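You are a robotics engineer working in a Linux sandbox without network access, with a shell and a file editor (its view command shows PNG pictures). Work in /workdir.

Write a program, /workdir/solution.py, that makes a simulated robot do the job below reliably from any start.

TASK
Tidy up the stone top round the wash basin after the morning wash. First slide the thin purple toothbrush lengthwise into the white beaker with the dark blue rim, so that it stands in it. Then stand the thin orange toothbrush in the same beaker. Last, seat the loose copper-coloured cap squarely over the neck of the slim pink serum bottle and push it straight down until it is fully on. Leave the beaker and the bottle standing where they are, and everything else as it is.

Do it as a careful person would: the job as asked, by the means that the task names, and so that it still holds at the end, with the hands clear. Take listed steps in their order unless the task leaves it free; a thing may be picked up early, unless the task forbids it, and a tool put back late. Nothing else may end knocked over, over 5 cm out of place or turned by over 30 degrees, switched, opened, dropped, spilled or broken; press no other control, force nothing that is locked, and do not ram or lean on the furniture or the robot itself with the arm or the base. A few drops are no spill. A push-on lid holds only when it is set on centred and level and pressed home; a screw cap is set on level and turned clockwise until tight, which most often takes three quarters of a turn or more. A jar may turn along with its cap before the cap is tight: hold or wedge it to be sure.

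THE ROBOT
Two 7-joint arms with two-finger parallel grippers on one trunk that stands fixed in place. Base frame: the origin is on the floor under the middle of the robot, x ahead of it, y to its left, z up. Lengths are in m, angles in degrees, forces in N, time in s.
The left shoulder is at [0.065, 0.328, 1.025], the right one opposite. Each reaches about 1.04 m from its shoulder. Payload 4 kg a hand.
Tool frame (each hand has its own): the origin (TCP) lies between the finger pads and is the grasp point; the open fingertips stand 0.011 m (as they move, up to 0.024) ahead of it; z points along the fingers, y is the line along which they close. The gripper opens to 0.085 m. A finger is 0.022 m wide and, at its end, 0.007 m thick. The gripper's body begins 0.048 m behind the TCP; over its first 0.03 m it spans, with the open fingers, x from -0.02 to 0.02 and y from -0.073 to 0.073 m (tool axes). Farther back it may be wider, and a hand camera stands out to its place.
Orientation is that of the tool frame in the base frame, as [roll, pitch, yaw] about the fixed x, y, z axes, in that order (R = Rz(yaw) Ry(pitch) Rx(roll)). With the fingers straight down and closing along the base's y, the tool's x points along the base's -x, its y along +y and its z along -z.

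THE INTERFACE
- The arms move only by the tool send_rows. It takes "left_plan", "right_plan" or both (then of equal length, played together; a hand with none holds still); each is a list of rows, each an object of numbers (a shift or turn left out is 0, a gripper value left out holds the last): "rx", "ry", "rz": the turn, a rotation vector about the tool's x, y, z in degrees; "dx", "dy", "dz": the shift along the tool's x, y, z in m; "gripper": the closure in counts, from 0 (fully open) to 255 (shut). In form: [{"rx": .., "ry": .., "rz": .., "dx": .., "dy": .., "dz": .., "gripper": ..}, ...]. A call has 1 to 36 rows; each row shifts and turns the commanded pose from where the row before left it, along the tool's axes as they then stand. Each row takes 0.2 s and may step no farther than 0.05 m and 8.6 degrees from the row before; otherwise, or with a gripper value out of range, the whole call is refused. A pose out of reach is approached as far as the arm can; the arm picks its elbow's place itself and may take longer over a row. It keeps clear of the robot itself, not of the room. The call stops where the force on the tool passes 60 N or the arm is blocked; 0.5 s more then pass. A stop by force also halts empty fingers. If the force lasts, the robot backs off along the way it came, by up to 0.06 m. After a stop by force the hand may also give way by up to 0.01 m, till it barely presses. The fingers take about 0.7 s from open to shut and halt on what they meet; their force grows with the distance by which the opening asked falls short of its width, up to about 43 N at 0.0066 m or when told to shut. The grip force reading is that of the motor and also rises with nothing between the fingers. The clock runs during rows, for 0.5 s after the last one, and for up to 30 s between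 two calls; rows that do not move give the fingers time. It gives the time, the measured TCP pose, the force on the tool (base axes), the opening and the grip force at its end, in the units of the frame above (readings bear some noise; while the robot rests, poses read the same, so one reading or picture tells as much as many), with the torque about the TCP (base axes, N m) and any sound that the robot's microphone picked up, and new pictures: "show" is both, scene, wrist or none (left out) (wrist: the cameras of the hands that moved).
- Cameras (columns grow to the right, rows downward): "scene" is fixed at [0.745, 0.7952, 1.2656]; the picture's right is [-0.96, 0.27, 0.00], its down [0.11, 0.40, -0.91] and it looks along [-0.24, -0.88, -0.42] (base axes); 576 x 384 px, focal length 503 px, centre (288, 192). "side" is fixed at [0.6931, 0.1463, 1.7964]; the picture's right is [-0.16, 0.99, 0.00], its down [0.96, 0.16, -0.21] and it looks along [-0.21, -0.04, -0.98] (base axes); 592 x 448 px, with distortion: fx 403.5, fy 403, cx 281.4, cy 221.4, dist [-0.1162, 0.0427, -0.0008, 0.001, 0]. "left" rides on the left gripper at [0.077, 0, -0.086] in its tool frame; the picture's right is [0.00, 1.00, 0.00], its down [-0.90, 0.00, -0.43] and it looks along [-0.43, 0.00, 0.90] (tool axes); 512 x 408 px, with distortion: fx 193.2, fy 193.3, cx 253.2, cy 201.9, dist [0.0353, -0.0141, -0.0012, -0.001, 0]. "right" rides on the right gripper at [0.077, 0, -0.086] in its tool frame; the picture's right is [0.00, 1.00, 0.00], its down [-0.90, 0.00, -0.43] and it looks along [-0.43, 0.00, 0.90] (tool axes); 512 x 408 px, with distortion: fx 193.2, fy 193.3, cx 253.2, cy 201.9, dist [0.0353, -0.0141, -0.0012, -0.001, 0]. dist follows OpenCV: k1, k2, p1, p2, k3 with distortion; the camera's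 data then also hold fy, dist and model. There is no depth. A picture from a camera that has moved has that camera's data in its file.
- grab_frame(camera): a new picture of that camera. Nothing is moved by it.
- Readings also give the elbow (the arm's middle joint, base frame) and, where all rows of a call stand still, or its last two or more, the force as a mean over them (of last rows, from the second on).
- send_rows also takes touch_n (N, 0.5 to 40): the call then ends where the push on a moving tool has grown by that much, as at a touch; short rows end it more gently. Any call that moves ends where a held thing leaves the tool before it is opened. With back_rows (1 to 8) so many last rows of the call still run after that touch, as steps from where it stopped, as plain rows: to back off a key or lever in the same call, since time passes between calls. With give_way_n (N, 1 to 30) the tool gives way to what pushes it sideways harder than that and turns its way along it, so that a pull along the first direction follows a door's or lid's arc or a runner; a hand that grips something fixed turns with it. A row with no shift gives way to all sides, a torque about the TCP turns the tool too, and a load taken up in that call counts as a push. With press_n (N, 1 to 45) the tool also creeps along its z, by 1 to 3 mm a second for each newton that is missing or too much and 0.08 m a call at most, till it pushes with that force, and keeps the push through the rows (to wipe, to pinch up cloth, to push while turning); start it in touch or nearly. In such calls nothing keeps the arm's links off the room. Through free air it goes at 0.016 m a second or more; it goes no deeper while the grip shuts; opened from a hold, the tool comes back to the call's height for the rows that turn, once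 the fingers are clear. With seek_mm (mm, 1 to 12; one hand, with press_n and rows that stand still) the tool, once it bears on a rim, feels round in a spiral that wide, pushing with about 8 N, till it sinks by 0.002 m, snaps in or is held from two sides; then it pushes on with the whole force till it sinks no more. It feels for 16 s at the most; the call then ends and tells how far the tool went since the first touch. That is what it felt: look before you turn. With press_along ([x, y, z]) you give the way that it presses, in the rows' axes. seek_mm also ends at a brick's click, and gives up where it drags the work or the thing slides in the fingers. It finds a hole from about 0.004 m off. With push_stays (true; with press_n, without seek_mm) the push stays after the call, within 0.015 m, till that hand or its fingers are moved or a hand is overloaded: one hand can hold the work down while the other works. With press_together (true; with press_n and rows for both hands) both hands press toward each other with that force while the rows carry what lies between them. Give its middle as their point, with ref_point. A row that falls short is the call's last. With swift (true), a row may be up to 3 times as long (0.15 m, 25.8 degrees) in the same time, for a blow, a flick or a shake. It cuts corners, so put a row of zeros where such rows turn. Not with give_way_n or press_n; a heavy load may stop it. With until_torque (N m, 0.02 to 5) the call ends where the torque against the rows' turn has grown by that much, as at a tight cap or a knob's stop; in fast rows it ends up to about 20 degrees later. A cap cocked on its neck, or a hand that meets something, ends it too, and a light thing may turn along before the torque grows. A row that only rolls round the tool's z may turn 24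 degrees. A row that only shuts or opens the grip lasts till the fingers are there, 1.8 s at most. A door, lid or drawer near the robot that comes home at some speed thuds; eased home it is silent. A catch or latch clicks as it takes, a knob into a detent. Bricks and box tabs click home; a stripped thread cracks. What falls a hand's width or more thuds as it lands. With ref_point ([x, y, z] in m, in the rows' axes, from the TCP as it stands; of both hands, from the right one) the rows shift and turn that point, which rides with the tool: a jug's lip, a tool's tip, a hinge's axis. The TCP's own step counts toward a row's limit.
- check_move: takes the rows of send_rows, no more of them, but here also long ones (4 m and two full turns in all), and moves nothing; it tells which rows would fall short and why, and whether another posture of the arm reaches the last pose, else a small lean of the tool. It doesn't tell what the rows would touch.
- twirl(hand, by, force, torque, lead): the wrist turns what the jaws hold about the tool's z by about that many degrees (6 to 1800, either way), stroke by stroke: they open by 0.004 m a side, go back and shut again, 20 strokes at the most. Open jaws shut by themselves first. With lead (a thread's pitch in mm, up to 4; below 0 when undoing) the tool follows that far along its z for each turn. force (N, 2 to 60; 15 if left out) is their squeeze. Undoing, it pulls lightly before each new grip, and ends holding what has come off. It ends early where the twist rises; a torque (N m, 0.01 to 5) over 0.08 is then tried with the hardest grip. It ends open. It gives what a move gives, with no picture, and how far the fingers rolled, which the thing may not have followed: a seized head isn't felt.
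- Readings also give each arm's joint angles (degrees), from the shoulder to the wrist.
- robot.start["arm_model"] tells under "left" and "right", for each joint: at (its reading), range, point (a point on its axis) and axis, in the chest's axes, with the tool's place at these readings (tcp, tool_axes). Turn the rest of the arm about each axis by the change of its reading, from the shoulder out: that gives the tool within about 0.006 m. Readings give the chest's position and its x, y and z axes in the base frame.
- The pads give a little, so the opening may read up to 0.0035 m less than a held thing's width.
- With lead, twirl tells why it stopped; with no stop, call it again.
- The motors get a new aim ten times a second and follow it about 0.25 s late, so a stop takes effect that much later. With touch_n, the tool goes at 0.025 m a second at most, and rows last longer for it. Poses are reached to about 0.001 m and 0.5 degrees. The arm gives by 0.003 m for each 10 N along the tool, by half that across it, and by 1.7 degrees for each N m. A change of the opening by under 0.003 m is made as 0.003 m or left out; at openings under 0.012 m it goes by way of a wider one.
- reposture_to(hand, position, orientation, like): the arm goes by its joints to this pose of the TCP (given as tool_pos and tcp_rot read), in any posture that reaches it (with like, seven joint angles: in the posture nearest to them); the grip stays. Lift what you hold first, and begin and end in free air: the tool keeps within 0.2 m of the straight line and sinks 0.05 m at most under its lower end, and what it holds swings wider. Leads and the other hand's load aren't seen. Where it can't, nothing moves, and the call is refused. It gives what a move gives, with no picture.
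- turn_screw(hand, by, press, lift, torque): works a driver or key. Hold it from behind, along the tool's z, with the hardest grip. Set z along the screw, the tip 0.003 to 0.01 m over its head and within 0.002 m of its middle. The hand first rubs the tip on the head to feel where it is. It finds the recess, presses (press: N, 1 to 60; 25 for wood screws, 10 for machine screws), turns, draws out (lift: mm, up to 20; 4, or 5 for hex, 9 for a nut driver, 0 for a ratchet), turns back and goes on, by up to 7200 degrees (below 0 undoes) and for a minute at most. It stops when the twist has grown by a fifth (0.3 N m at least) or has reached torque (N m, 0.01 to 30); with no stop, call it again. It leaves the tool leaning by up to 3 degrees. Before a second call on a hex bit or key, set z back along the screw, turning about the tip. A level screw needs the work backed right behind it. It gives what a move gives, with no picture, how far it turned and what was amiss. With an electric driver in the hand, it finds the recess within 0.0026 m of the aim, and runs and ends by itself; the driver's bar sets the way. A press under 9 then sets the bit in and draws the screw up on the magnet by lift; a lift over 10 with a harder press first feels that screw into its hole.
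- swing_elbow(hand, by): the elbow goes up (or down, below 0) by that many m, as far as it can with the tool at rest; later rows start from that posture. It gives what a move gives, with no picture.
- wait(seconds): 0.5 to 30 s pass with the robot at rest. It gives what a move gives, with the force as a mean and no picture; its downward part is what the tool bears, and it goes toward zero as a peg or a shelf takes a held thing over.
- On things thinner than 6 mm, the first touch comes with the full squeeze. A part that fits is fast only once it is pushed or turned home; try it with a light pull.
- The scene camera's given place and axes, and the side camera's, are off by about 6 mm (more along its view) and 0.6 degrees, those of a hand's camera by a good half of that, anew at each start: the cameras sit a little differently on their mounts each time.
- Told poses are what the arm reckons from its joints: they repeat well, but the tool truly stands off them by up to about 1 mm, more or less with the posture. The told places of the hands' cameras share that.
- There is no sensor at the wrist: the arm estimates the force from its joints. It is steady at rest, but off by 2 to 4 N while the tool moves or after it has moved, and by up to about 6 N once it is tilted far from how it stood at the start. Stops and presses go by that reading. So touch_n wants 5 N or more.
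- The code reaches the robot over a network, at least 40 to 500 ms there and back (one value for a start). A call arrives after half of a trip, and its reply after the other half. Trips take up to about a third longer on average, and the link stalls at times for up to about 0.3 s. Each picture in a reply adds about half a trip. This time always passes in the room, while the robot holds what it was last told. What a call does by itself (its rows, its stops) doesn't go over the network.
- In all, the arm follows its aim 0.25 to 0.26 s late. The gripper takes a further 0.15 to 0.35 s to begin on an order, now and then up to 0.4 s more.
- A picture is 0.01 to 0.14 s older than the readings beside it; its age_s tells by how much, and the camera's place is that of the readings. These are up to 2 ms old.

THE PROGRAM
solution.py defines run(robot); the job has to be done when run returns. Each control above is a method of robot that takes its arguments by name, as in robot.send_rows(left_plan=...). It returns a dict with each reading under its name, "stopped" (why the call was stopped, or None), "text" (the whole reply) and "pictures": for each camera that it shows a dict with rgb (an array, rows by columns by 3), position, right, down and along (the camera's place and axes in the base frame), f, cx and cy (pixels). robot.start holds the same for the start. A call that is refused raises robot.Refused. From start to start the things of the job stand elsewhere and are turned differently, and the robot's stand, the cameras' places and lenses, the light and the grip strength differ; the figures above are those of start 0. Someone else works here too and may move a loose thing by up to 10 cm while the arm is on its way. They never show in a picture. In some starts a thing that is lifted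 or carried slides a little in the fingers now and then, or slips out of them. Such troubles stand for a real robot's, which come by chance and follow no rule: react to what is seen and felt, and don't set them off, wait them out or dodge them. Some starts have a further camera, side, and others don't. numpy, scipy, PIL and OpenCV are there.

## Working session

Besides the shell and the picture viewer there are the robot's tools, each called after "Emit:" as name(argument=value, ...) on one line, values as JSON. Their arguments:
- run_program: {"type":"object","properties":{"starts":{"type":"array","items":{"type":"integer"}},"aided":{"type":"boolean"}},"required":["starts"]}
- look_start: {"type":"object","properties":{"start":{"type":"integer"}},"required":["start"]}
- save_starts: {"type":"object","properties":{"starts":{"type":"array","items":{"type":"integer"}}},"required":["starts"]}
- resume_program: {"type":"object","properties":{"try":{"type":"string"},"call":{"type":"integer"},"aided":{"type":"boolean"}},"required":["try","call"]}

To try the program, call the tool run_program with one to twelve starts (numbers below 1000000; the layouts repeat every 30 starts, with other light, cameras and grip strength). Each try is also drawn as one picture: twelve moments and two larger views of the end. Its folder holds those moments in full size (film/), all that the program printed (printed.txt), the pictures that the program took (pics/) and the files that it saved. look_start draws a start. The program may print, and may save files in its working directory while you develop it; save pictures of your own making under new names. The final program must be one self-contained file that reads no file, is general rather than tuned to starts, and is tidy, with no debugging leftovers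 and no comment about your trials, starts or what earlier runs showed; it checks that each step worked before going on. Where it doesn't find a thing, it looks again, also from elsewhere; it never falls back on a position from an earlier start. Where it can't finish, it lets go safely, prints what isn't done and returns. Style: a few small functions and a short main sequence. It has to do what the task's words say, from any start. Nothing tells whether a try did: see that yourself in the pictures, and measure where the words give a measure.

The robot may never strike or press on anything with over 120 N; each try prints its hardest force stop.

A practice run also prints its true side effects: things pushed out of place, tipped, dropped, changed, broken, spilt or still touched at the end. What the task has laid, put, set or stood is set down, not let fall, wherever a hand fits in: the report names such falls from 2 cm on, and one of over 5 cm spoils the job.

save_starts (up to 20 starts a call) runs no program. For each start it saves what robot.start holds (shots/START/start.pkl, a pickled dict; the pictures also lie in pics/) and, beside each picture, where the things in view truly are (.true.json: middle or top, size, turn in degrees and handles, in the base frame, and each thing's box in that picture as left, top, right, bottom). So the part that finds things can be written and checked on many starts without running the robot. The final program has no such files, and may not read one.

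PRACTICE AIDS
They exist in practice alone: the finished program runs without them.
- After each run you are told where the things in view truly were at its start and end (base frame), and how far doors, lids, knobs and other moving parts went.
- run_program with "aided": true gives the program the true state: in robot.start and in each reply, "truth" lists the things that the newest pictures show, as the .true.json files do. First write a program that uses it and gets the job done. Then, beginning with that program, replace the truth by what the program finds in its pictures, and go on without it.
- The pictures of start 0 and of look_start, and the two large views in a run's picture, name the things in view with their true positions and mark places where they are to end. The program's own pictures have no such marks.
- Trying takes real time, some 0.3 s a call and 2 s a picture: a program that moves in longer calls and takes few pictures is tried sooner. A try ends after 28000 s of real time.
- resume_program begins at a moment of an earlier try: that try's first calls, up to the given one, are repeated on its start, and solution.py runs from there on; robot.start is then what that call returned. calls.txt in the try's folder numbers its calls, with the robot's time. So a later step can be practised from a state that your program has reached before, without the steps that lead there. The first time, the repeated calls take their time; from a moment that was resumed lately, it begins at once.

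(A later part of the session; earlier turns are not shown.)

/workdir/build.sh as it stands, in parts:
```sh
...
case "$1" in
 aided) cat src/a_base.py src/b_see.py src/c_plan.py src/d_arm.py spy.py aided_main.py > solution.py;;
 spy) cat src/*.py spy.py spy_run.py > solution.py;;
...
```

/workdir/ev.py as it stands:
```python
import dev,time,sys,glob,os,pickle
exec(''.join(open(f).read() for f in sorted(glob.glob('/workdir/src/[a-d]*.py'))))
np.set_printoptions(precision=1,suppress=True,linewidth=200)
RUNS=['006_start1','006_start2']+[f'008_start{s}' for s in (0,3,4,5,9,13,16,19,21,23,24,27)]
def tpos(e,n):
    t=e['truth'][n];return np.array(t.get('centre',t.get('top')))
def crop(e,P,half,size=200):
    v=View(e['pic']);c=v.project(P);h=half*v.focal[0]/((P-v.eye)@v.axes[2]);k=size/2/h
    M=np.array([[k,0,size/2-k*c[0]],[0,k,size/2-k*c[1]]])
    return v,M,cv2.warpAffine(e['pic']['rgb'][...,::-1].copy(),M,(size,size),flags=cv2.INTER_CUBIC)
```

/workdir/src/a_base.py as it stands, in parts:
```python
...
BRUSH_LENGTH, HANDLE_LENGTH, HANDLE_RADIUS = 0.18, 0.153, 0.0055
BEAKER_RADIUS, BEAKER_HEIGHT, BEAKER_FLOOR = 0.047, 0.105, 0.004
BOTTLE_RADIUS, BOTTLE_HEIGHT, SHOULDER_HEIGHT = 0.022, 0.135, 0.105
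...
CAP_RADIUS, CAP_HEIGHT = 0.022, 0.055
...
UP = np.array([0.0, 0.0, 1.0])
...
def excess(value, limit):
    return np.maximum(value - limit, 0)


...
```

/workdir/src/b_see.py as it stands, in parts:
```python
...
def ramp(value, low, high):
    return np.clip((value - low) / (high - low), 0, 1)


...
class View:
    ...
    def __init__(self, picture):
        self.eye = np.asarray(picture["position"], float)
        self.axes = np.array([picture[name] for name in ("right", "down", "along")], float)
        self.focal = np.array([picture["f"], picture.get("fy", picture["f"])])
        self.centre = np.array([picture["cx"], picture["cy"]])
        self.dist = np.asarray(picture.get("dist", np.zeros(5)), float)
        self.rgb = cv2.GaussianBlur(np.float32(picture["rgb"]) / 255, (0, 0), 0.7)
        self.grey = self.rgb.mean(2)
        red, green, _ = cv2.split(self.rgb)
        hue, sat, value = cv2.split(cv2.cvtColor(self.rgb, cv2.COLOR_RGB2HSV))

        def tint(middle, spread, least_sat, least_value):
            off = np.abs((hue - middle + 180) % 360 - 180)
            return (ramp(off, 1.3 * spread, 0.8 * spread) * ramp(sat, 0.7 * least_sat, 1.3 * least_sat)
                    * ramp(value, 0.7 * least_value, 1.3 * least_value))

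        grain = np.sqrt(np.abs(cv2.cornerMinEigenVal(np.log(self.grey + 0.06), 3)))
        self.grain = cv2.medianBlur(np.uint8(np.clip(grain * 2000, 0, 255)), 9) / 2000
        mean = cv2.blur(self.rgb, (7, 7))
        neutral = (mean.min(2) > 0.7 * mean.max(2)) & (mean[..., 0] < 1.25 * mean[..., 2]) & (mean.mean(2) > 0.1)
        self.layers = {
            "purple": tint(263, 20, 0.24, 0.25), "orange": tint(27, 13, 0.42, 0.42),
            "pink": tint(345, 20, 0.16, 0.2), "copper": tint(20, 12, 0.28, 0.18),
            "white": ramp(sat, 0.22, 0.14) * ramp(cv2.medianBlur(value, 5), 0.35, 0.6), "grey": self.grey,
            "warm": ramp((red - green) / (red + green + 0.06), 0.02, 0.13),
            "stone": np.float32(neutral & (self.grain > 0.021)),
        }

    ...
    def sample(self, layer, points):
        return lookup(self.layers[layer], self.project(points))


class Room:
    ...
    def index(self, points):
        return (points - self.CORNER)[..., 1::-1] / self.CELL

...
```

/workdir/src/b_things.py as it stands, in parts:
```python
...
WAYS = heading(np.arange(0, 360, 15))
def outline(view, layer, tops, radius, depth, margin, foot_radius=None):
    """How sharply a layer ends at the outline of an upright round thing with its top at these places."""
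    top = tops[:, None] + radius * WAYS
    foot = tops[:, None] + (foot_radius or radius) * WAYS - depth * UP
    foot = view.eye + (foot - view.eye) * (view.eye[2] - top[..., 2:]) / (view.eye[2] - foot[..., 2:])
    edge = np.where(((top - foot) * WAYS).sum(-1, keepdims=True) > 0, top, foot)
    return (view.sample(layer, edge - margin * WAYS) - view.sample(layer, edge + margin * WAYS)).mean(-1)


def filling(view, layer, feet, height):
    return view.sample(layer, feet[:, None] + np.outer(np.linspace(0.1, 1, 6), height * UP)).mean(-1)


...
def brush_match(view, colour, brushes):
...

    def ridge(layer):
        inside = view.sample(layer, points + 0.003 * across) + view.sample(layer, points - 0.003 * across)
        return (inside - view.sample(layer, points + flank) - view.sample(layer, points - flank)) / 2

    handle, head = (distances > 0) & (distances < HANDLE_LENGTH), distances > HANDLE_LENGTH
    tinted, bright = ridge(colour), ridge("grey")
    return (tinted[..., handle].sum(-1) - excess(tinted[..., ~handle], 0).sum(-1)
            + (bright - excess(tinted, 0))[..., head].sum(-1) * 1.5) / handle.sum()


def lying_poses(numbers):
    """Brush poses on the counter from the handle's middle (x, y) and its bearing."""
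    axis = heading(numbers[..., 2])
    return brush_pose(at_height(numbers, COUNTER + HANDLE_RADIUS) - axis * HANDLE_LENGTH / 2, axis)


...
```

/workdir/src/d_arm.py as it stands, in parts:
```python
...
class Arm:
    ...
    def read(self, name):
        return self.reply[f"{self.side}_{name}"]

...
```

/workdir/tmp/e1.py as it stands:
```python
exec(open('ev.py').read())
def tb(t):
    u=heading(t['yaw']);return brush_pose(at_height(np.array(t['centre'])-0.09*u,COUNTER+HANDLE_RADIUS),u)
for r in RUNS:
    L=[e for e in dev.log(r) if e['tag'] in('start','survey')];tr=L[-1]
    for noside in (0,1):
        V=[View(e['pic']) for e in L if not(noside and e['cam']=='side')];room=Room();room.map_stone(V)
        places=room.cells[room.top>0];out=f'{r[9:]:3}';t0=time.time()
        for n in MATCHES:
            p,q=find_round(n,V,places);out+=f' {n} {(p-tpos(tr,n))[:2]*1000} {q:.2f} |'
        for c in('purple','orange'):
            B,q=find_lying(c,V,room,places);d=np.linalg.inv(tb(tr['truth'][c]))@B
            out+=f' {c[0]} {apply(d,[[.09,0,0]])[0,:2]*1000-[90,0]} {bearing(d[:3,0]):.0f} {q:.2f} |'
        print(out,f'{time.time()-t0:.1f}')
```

View /workdir/tmp/a.png

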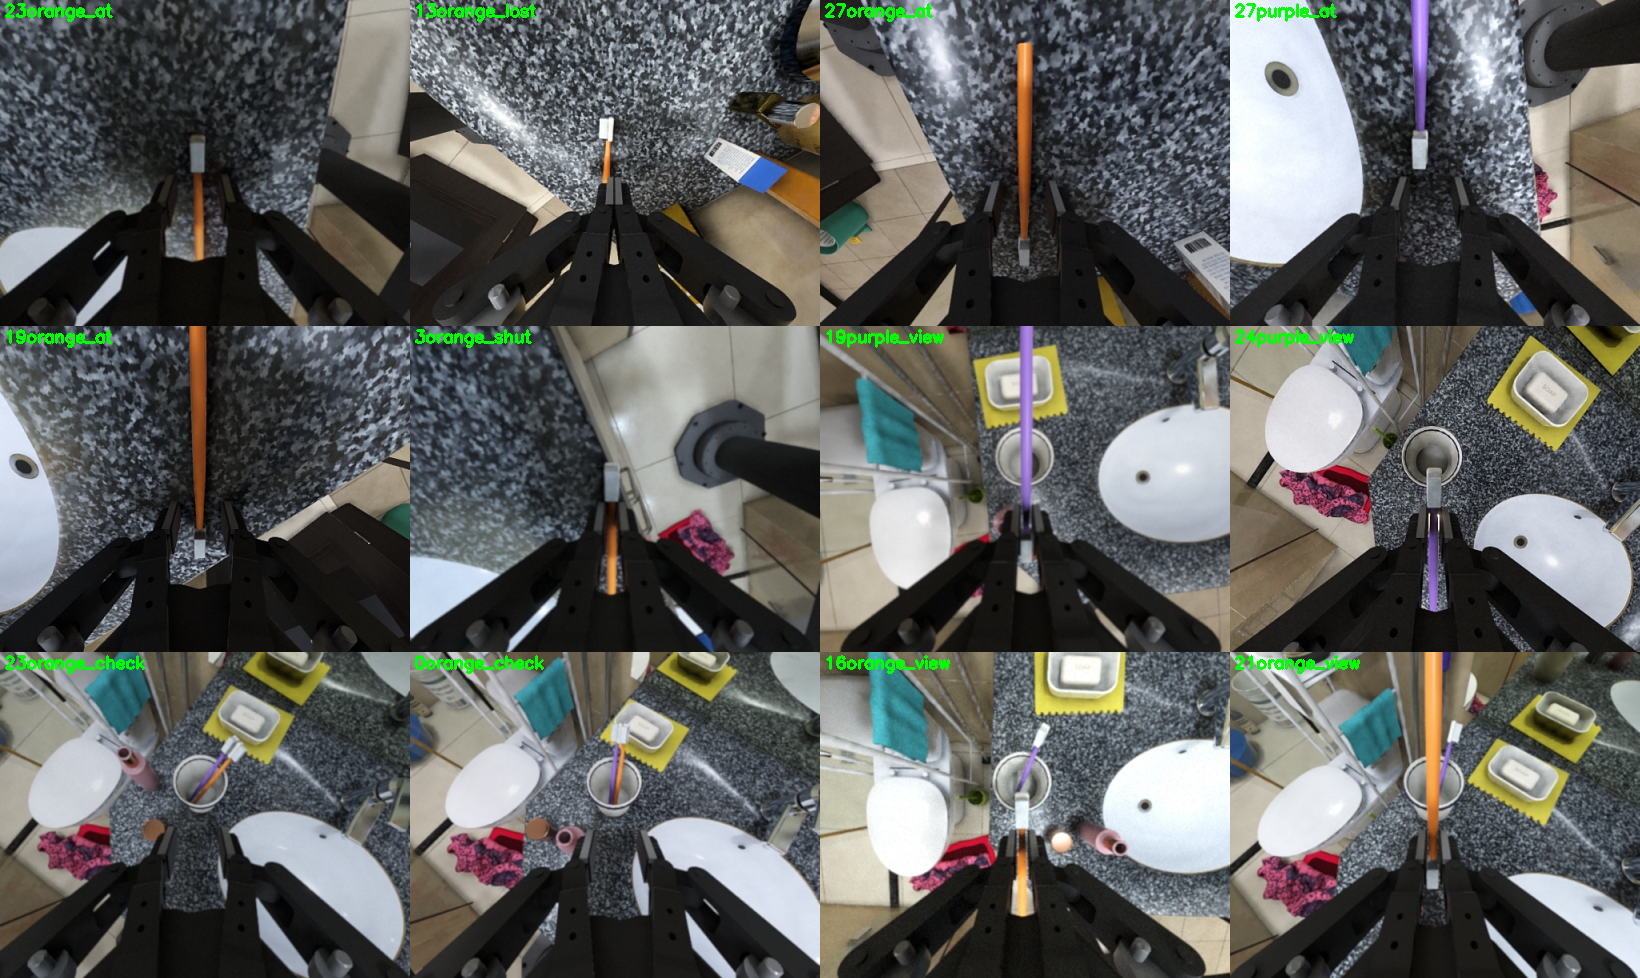

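```bash
cd /workdir && python3 - <<'EOF'
p='src/b_see.py';s=open(p).read()
s=s.replace('''"white": ramp(sat, 0.22, 0.14) * ramp(cv2.medianBlur(value, 5), 0.35, 0.6), "grey": self.grey,''','''"light": 2 * np.log(cv2.GaussianBlur(self.rgb.min(2), (0, 0), 1) + 0.1),''')
s=s.replace('tint(27, 13, 0.42, 0.42)','tint(27, 13, 0.42, 0.2)').replace('tint(263, 20, 0.24, 0.25)','tint(263, 20, 0.24, 0.18)')
s=s.replace(', "copper": tint(20, 12, 0.28, 0.18)','')
open(p,'w').write(s)
p='src/b_things.py';s=open(p).read()
s=s.replace("""    return (view.sample(layer, edge - margin * WAYS) - view.sample(layer, edge + margin * WAYS)).mean(-1)
""","""    return np.tanh(view.sample(layer, edge - margin * WAYS) - view.sample(layer, edge + margin * WAYS)).mean(-1)
""")
a=s.index("def filling");b=s.index("MATCHES")
s=s[:a]+'''def share(view, layer, centres, radius):
    return view.sample(layer, centres[:, None] + radius * WAYS).mean(-1)


def beaker_match(view, feet, margin):
    return outline(view, "light", feet + BEAKER_HEIGHT * UP, 0.049, BEAKER_HEIGHT, margin, 0.04)


def bottle_match(view, feet, margin):
    tops = feet + SHOULDER_HEIGHT * UP
    edge = outline(view, "warm", tops, BOTTLE_RADIUS, SHOULDER_HEIGHT, margin)
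    return edge * ramp(share(view, "pink", tops - 0.01 * UP, 0.016), -0.2, 0.5)


def cap_match(view, feet, margin):
    tops = feet + CAP_HEIGHT * UP
    edge = outline(view, "warm", tops, CAP_RADIUS, 0, margin) + outline(view, "warm", tops, CAP_RADIUS, CAP_HEIGHT, margin)
    return edge / 2 * ramp(share(view, "pink", tops, 0.016), 0.9, 0.4)


'''+s[b:]
a=s.index("    def ridge(layer)");b=s.index("def lying_poses")
s=s[:a]+'''    def ridge(layer):
        inside = view.sample(layer, points + 0.002 * across) + view.sample(layer, points - 0.002 * across)
        return (inside - view.sample(layer, points + flank) - view.sample(layer, points - flank)) / 2

    def mean(values, start, end):
        return values[..., (distances > start) & (distances < end)].mean(-1)

    tinted, light = ridge(colour), np.tanh(ridge("light"))
    head = mean(light - 2 * excess(tinted, 0), HANDLE_LENGTH, 1) * mean(excess(tinted, 0), HANDLE_LENGTH - 0.02, HANDLE_LENGTH)
    return mean(tinted, 0, HANDLE_LENGTH) - 0.15 * mean(excess(tinted, 0), -1, 0) + 0.6 * head


'''+s[b:]
open(p,'w').write(s)
EOF
python3 tmp/e1.py | cut -c1-170; python3 tmp/e2.py
```

```text
1   beaker [ 0.4 -2.7] 1.35 | bottle [2.5 9.4] 1.41 | cap [ 1.7 -1.3] 1.81 | p [-9.7  6. ] -1 1.54 | o [-14.7   0.1] 0 1.45 | 3.0
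1   beaker [-2.4 -5.3] 1.08 | bottle [1.7 9.6] 1.18 | cap [-2.2 -4.6] 1.47 | p [-9.7  6. ] -1 1.54 | o [-14.7   0.1] 0 1.45 | 2.1
2   beaker [-0.1 -2.3] 2.03 | bottle [-1.7 -2.6] 1.77 | cap [ 0.6 -1.7] 2.05 | p [-3.5  0.9] 0 1.53 | o [-0.6 -0.6] -0 1.44 | 2.5
2   beaker [ 1.  -1.5] 1.49 | bottle [0.2 0.4] 1.42 | cap [ 0.6 -0.6] 1.66 | p [-3.5  0.9] 0 1.53 | o [-0.6 -0.6] -0 1.44 | 1.9
0   beaker [-1.7 -1.5] 2.11 | bottle [1.7 0.5] 1.59 | cap [-0.9  0.1] 1.88 | p [-6.5  0.2] -1 1.53 | o [ 0.5 -0.4] 0 1.23 | 2.5
0   beaker [ 3.  -1.9] 1.75 | bottle [5.2 0.9] 1.38 | cap [ 2.3 -0.7] 1.58 | p [ 1.5 -0.4] 0 1.52 | o [ 0.5 -0.4] 0 1.23 | 2.2
3   beaker [-1.6 -0.4] 2.66 | bottle [-1.7 -0.7] 1.02 | cap [-2.5 -1.9] 1.68 | p [-0.4 -0.8] -0 1.52 | o [-6.3 -1.5] 2 1.39 | 2.3
3   beaker [-0.9  0.3] 2.03 | bottle [13.9 -1.7] 0.72 | cap [-2.1 -1.6] 1.13 | p [-4.4  2.5] 1 1.43 | o [-6.3 -1.5] 2 1.39 | 1.9
4   beaker [-4.4 -4.1] 1.21 | bottle [-4.1  2.1] 1.44 | cap [ 0.1 -1.4] 1.23 | p [0.2 9.2] -1 1.45 | o [-11.8  -6.1] 2 1.30 | 2.7
4   beaker [-4.  -6.5] 1.00 | bottle [5.3 0.1] 1.13 | cap [-0.6 -1.4] 1.23 | p [0.2 9.2] -1 1.45 | o [-11.8  -6.1] 2 1.30 | 2.0
5   beaker [-1.2 -4.4] 1.68 | bottle [-0.3  0.3] 1.72 | cap [ 0.  -2.5] 1.66 | p [0.2 1.7] 0 1.43 | o [-2.3  3.1] -0 1.42 | 2.5
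5   beaker [-1.2 -2.8] 1.44 | bottle [-0.4  0.6] 1.61 | cap [ 0.4 -1.8] 1.47 | p [0.2 1.7] 0 1.43 | o [-2.3  3.1] -0 1.42 | 2.0
9   beaker [-0.7  0.1] 2.25 | bottle [1.2 0.9] 2.13 | cap [-0.6  2.3] 1.76 | p [-4.2  3. ] -1 1.52 | o [-1.4  3. ] 1 1.53 | 2.7
9   beaker [-0.1 -0.4] 2.00 | bottle [1.8 0.6] 2.00 | cap [0.6 2.3] 1.59 | p [-4.2  3. ] -1 1.52 | o [ 1.3 -3.5] -1 1.51 | 2.1
13  beaker [-5.4 -2.9] 2.08 | bottle [-3.4  0.5] 1.79 | cap [-1.7 -0.8] 2.01 | p [-4.   0.4] -0 1.43 | o [-1.7  5.2] -1 1.42 | 2.7
13  beaker [-5.6 -4.6] 1.54 | bottle [-2.9 -0.2] 1.35 | cap [-0.6 -1.4] 1.64 | p [-4.   0.4] -0 1.43 | o [-1.7  5.2] -1 1.42 | 2.1
16  beaker [8.2 0.6] 2.10 | bottle [7.4 2.4] 1.53 | cap [8.2 2. ] 1.81 | p [-3.   4.8] -1 1.44 | o [-5.8  1.9] -0 1.42 | 2.8
16  beaker [8.4 1.1] 1.54 | bottle [7.4 2.9] 1.37 | cap [8.  2.9] 1.49 | p [-3.   4.8] -1 1.44 | o [-5.8  1.9] -0 1.42 | 2.1
19  beaker [ 0.3 -2.2] 1.78 | bottle [-2.  -3.7] 0.91 | cap [-0.4 -3.5] 1.31 | p [1.7 5.5] 0 1.47 | o [-3.6 -6.7] 0 1.44 | 2.8
19  beaker [ 3.5 -0.5] 1.49 | bottle [7.3 3.6] 0.64 | cap [4.1 0.6] 1.07 | p [1.7 5.5] 0 1.47 | o [-3.6 -6.7] 0 1.44 | 2.2
21  beaker [ 4.8 -0.3] 1.63 | bottle [2.1 0.1] 1.84 | cap [0.9 0.1] 1.35 | p [-9.3 -0.4] 0 1.51 | o [-2.  -2.1] 1 1.38 | 2.7
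21  beaker [5.  0.3] 1.43 | bottle [1.4 1.4] 1.74 | cap [0.9 0.7] 1.24 | p [-9.3 -0.4] 0 1.51 | o [-2.  -2.1] 1 1.38 | 1.9
23  beaker [4.3 4.4] 2.52 | bottle [5.6 5. ] 1.36 | cap [2.6 0.4] 1.89 | p [-8.9  1.9] 1 1.47 | o [-8.5  4.6] -0 1.54 | 2.5
23  beaker [2.  1.6] 1.99 | bottle [3.4 2.1] 1.02 | cap [ 2.  -0.2] 1.63 | p [5.  1.5] 2 1.46 | o [ 1.8 -2.5] 1 1.45 | 1.9
24  beaker [ 4.5 -0.2] 2.19 | bottle [3.9 1.2] 1.87 | cap [2.3 1.6] 1.99 | p [-4.1  2.2] 1 1.39 | o [-1.7 -1.7] 0 1.48 | 2.6
24  beaker [ 4.5 -0.4] 2.06 | bottle [4.1 0.7] 1.66 | cap [2.3 1.2] 1.83 | p [-4.1  2.2] 1 1.39 | o [-1.7 -1.7] 0 1.48 | 1.8
27  beaker [-3.3 -0.1] 2.65 | bottle [-2.4  1.5] 2.12 | cap [-3.2 -0.5] 2.25 | p [-1.1  1.9] -0 1.55 | o [-1.4 -1.9] 0 1.40 | 2.7
27  beaker [-3.7  1.6] 2.14 | bottle [-1.6  2.8] 1.86 | cap [-2.8  0.6] 1.78 | p [-1.1  1.9] -0 1.55 | o [-1.4 -1.9] 0 1.40 | 2.1
1   plow -3,-0,-0 1.55| pat -6,-1,-0 1.40| pshut -16,0,-1 0.79| olow -1,7,-0 1.54| oat -2,7,-0 1.37| oshut -2,7,-0 0.92|
    _check -2.7,1.4 0.67| _check -3.4,5.3 0.73| ap_low -2.9,1.6 0.69| cap_at -0.9,0.7 0.62| neck_a -2.7,0.6 0.71| neck_c -2.4,1.7 0.72|
2   plow -2,-1,0 1.59| pat NONE| pagain -4,3,-3 0.71| plow -1,1,1 1.55| pat -3,-0,-0 1.44| pshut -3,-1,-0 1.09| olow -4,1,0 1.56| oat -10,-0,-0 1.55| oshut -12,1,0 1.12|
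    _check -0.4,-0.8 0.75| _check -0.7,-0.1 0.72| ap_low -0.2,0.3 0.65| cap_at 0.4,-1.0 0.67| neck_a -0.1,-0.9 0.68| neck_c -0.2,-0.1 0.74|
0   plow 0,1,-1 1.57| pat 0,1,-1 1.55| pshut 0,1,1 1.47| plaid -1,-0,0 1.57| plow -2,-0,0 1.56| pat -5,-1,-0 1.59| pshut -6,-1,-1 1.19| olow -3,-1,-0 1.44| oat -3,-3,0 1.22| oshut -4,-2,-0 0.93|
    e_view -0.4,1.3 0.79| _check 0.1,1.7 0.82| e_view 3.2,-1.4 0.75| _check 3.9,-0.8 0.78| e_look -0.0,2.0 0.63| ap_low -0.3,0.5 0.60| cap_at -2.2,0.5 0.54| neck_a 0.4,1.6 0.63| neck_c 1.1,1.1 0.66|
3   plow -0,2,1 1.54| pat NONE| pagain -23,-2,-2 0.66| plow -0,1,1 1.57| pat -0,1,0 1.33| pshut -12,1,-1 0.73| olow -2,1,0 1.47| oat -3,0,-1 1.31| oshut -10,1,-1 0.74|
    e_view 0.7,1.8 0.77| _check 0.9,1.4 0.77| e_view -0.4,2.9 0.74| _check -0.6,2.9 0.79| e_look 0.3,2.0 0.69| ap_low 2.0,0.7 0.75| cap_at 2.9,-0.4 0.51| neck_a 0.1,0.2 0.69| neck_c 1.1,2.6 0.71|
4   plow -1,-1,-0 1.52| pat 1,4,-0 1.01| pagain 16,2,-179 0.72| plow 6,-1,-0 1.57| pat 4,-1,0 1.39| pshut 3,0,0 1.20| plost -5,1,179 0.34| plow 7,-0,1 1.56| pat 4,1,0 1.38| pshut 5,-1,1 1.06| olow -5,2,0 1.48| oat 0,1,-0 1.07| oshut -21,1,179 1.30| olost -5,-1,1 1.37| olow -6,-2,1 1.40| oat -5,-2,1 1.17| oshut -21,-2,178 1.26| olaid -5,-4,-0 1.49| olow -0,-2,-0 1.52| oat 1,-3,-0 1.23| oshut 2,-3,-0 1.06|
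    e_view 5.1,-0.6 0.82| _check 5.7,-0.6 0.85| e_view -1.0,-1.1 0.56| _check 0.1,-0.6 0.63| e_look 5.0,-0.3 0.57| ap_low 2.8,5.3 0.76| cap_at 0.7,2.8 0.74| neck_a 3.7,-1.6 0.37| neck_c 2.3,-0.5 0.44|
5   plow -0,-0,0 1.55| pat -2,-1,1 1.37| pshut -1,-1,1 1.02|
    e_view 0.9,-0.7 0.76| _check 0.4,-0.3 0.75|
9   plow 1,-1,-0 1.51| pat 1,-0,-1 1.31| pshut 2,-2,0 0.90| olow 2,-0,0 1.57| oat 2,-0,0 1.35| oshut 3,1,0 0.85|
    e_view 1.6,1.0 0.81| _check 1.2,1.6 0.83| e_view 0.8,1.0 0.79| _check 1.6,1.6 0.80| e_look 1.6,1.9 0.73|
13  plow -4,-2,-0 1.55| pat -39,-4,0 0.46| pagain -4,-3,1 1.51| plow -4,-1,-0 1.55| pat -4,-1,-0 1.43| pshut -4,-1,0 1.18| olow -2,1,-1 1.55| oat -2,1,-0 1.31| oshut 2,2,-1 0.77| olost 61,-3,-177 0.61| olow -3,-2,-0 1.46| oat -1,-3,1 1.27| oshut -1,-2,-1 0.78|
    e_view -3.3,1.3 0.63| _check -3.1,1.1 0.68| e_view -2.2,-2.0 0.71| _check -2.6,-1.8 0.87| e_look -3.1,-0.4 0.71| ap_low -0.1,-1.0 0.76| cap_at -1.0,-1.5 0.73| neck_a -1.9,-0.4 0.67| neck_c -2.1,0.3 0.71|
16  plow -2,1,-0 1.47| pat -1,0,-0 1.29| pshut 16,1,-180 0.78| olow -6,-1,-0 1.52| oat -5,-0,-1 1.51| oshut -5,-1,0 1.44| olaid -4,0,-0 1.54| olow -2,1,-0 1.45| oat -1,1,-0 1.29| oshut 7,1,-0 0.77|
    e_view -4.6,2.1 0.50| _check -2.2,1.9 0.49| e_view -5.0,2.4 0.47| _check -2.4,1.5 0.44| e_look -2.7,3.5 0.53| ap_low 2.9,-1.2 0.52| cap_at 8.0,1.8 0.33| neck_a -1.2,-1.5 0.60| neck_c -0.6,2.9 0.54|
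19  plow 1,2,1 1.42| pat -0,2,-1 1.28| pshut -0,2,1 1.11| plost -0,1,0 1.24| plow 1,2,-0 1.41| pat -2,3,-1 1.37| pshut -1,2,-0 1.14| olow -4,-3,-1 1.36| oat 2,-3,-1 1.08| oshut 1,-1,-1 1.13|
    e_view -2.2,-2.5 0.68| _check -2.2,-2.3 0.76| e_view 0.9,3.6 0.66| _check 0.5,3.3 0.77| e_look -2.4,-1.6 0.64| ap_low -1.0,-2.4 0.66| cap_at 1.8,-3.1 0.48| neck_a -1.1,-4.8 0.67| neck_c -1.3,-2.4 0.65|
21  plow -2,3,0 1.54| pat -4,2,1 1.58| pshut -5,2,0 1.54| olow 2,0,-1 1.50| oat 5,2,-2 1.16| oshut 7,-0,-0 1.00| olost NONE|
    e_view -2.1,2.7 0.78| _check -2.7,2.7 0.79| e_view -0.3,0.3 0.69|
23  plow 4,6,0 1.56| pat 0,5,1 1.02| pagain 2,5,0 1.53| plow 3,6,-1 1.57| pat 2,6,-2 1.32| pshut 15,6,180 0.69| olow 4,6,-0 1.55| oat 3,5,-0 1.29| oshut -8,5,-0 0.71|
    e_view -0.4,3.4 0.74| _check -0.4,3.6 0.81| e_view 0.0,3.5 0.71| _check -0.5,3.4 0.80| e_look -2.6,-0.6 0.65| ap_low -1.9,0.0 0.66| cap_at -0.2,0.7 0.59| neck_a -1.5,-2.4 0.69| neck_c -1.7,-0.9 0.68|
24  plow -3,-2,1 1.48| pat -5,-2,1 1.51| pshut -5,-2,1 1.09| olow -4,1,0 1.54| oat -6,0,-0 1.55| oshut -7,0,-1 1.03|
    e_view 0.3,0.0 0.78| _check 0.1,0.2 0.78| e_view 0.1,0.2 0.76| _check -14.8,72.1 0.28| e_look -0.4,-0.2 0.75| ap_low 1.6,3.4 0.73| cap_at 0.3,4.9 0.71| neck_a -0.4,-0.6 0.75| neck_c -0.6,-0.2 0.76|
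27  plow 0,-2,-0 1.56| pat 38,-1,178 0.44| pagain 1,0,-1 1.19| plow 3,2,0 1.57| pat 1,3,0 1.36| pshut 2,5,-1 0.84| olow 1,-0,0 1.54| oat 2,-0,0 1.49| oshut 2,-0,-1 1.40| olaid 4,2,-0 1.44| olow 2,3,-0 1.53| oat 1,3,-0 1.35| oshut 1,2,1 1.02|
    e_view 1.2,2.9 0.87| _check 1.4,2.9 0.87| e_view 1.6,3.1 0.85| _check 1.2,2.5 0.86| e_look 0.9,3.0 0.65| ap_low 2.4,1.8 0.63| cap_at 3.6,0.7 0.67| neck_a 1.6,1.7 0.65| neck_c 1.4,3.0 0.69|
```

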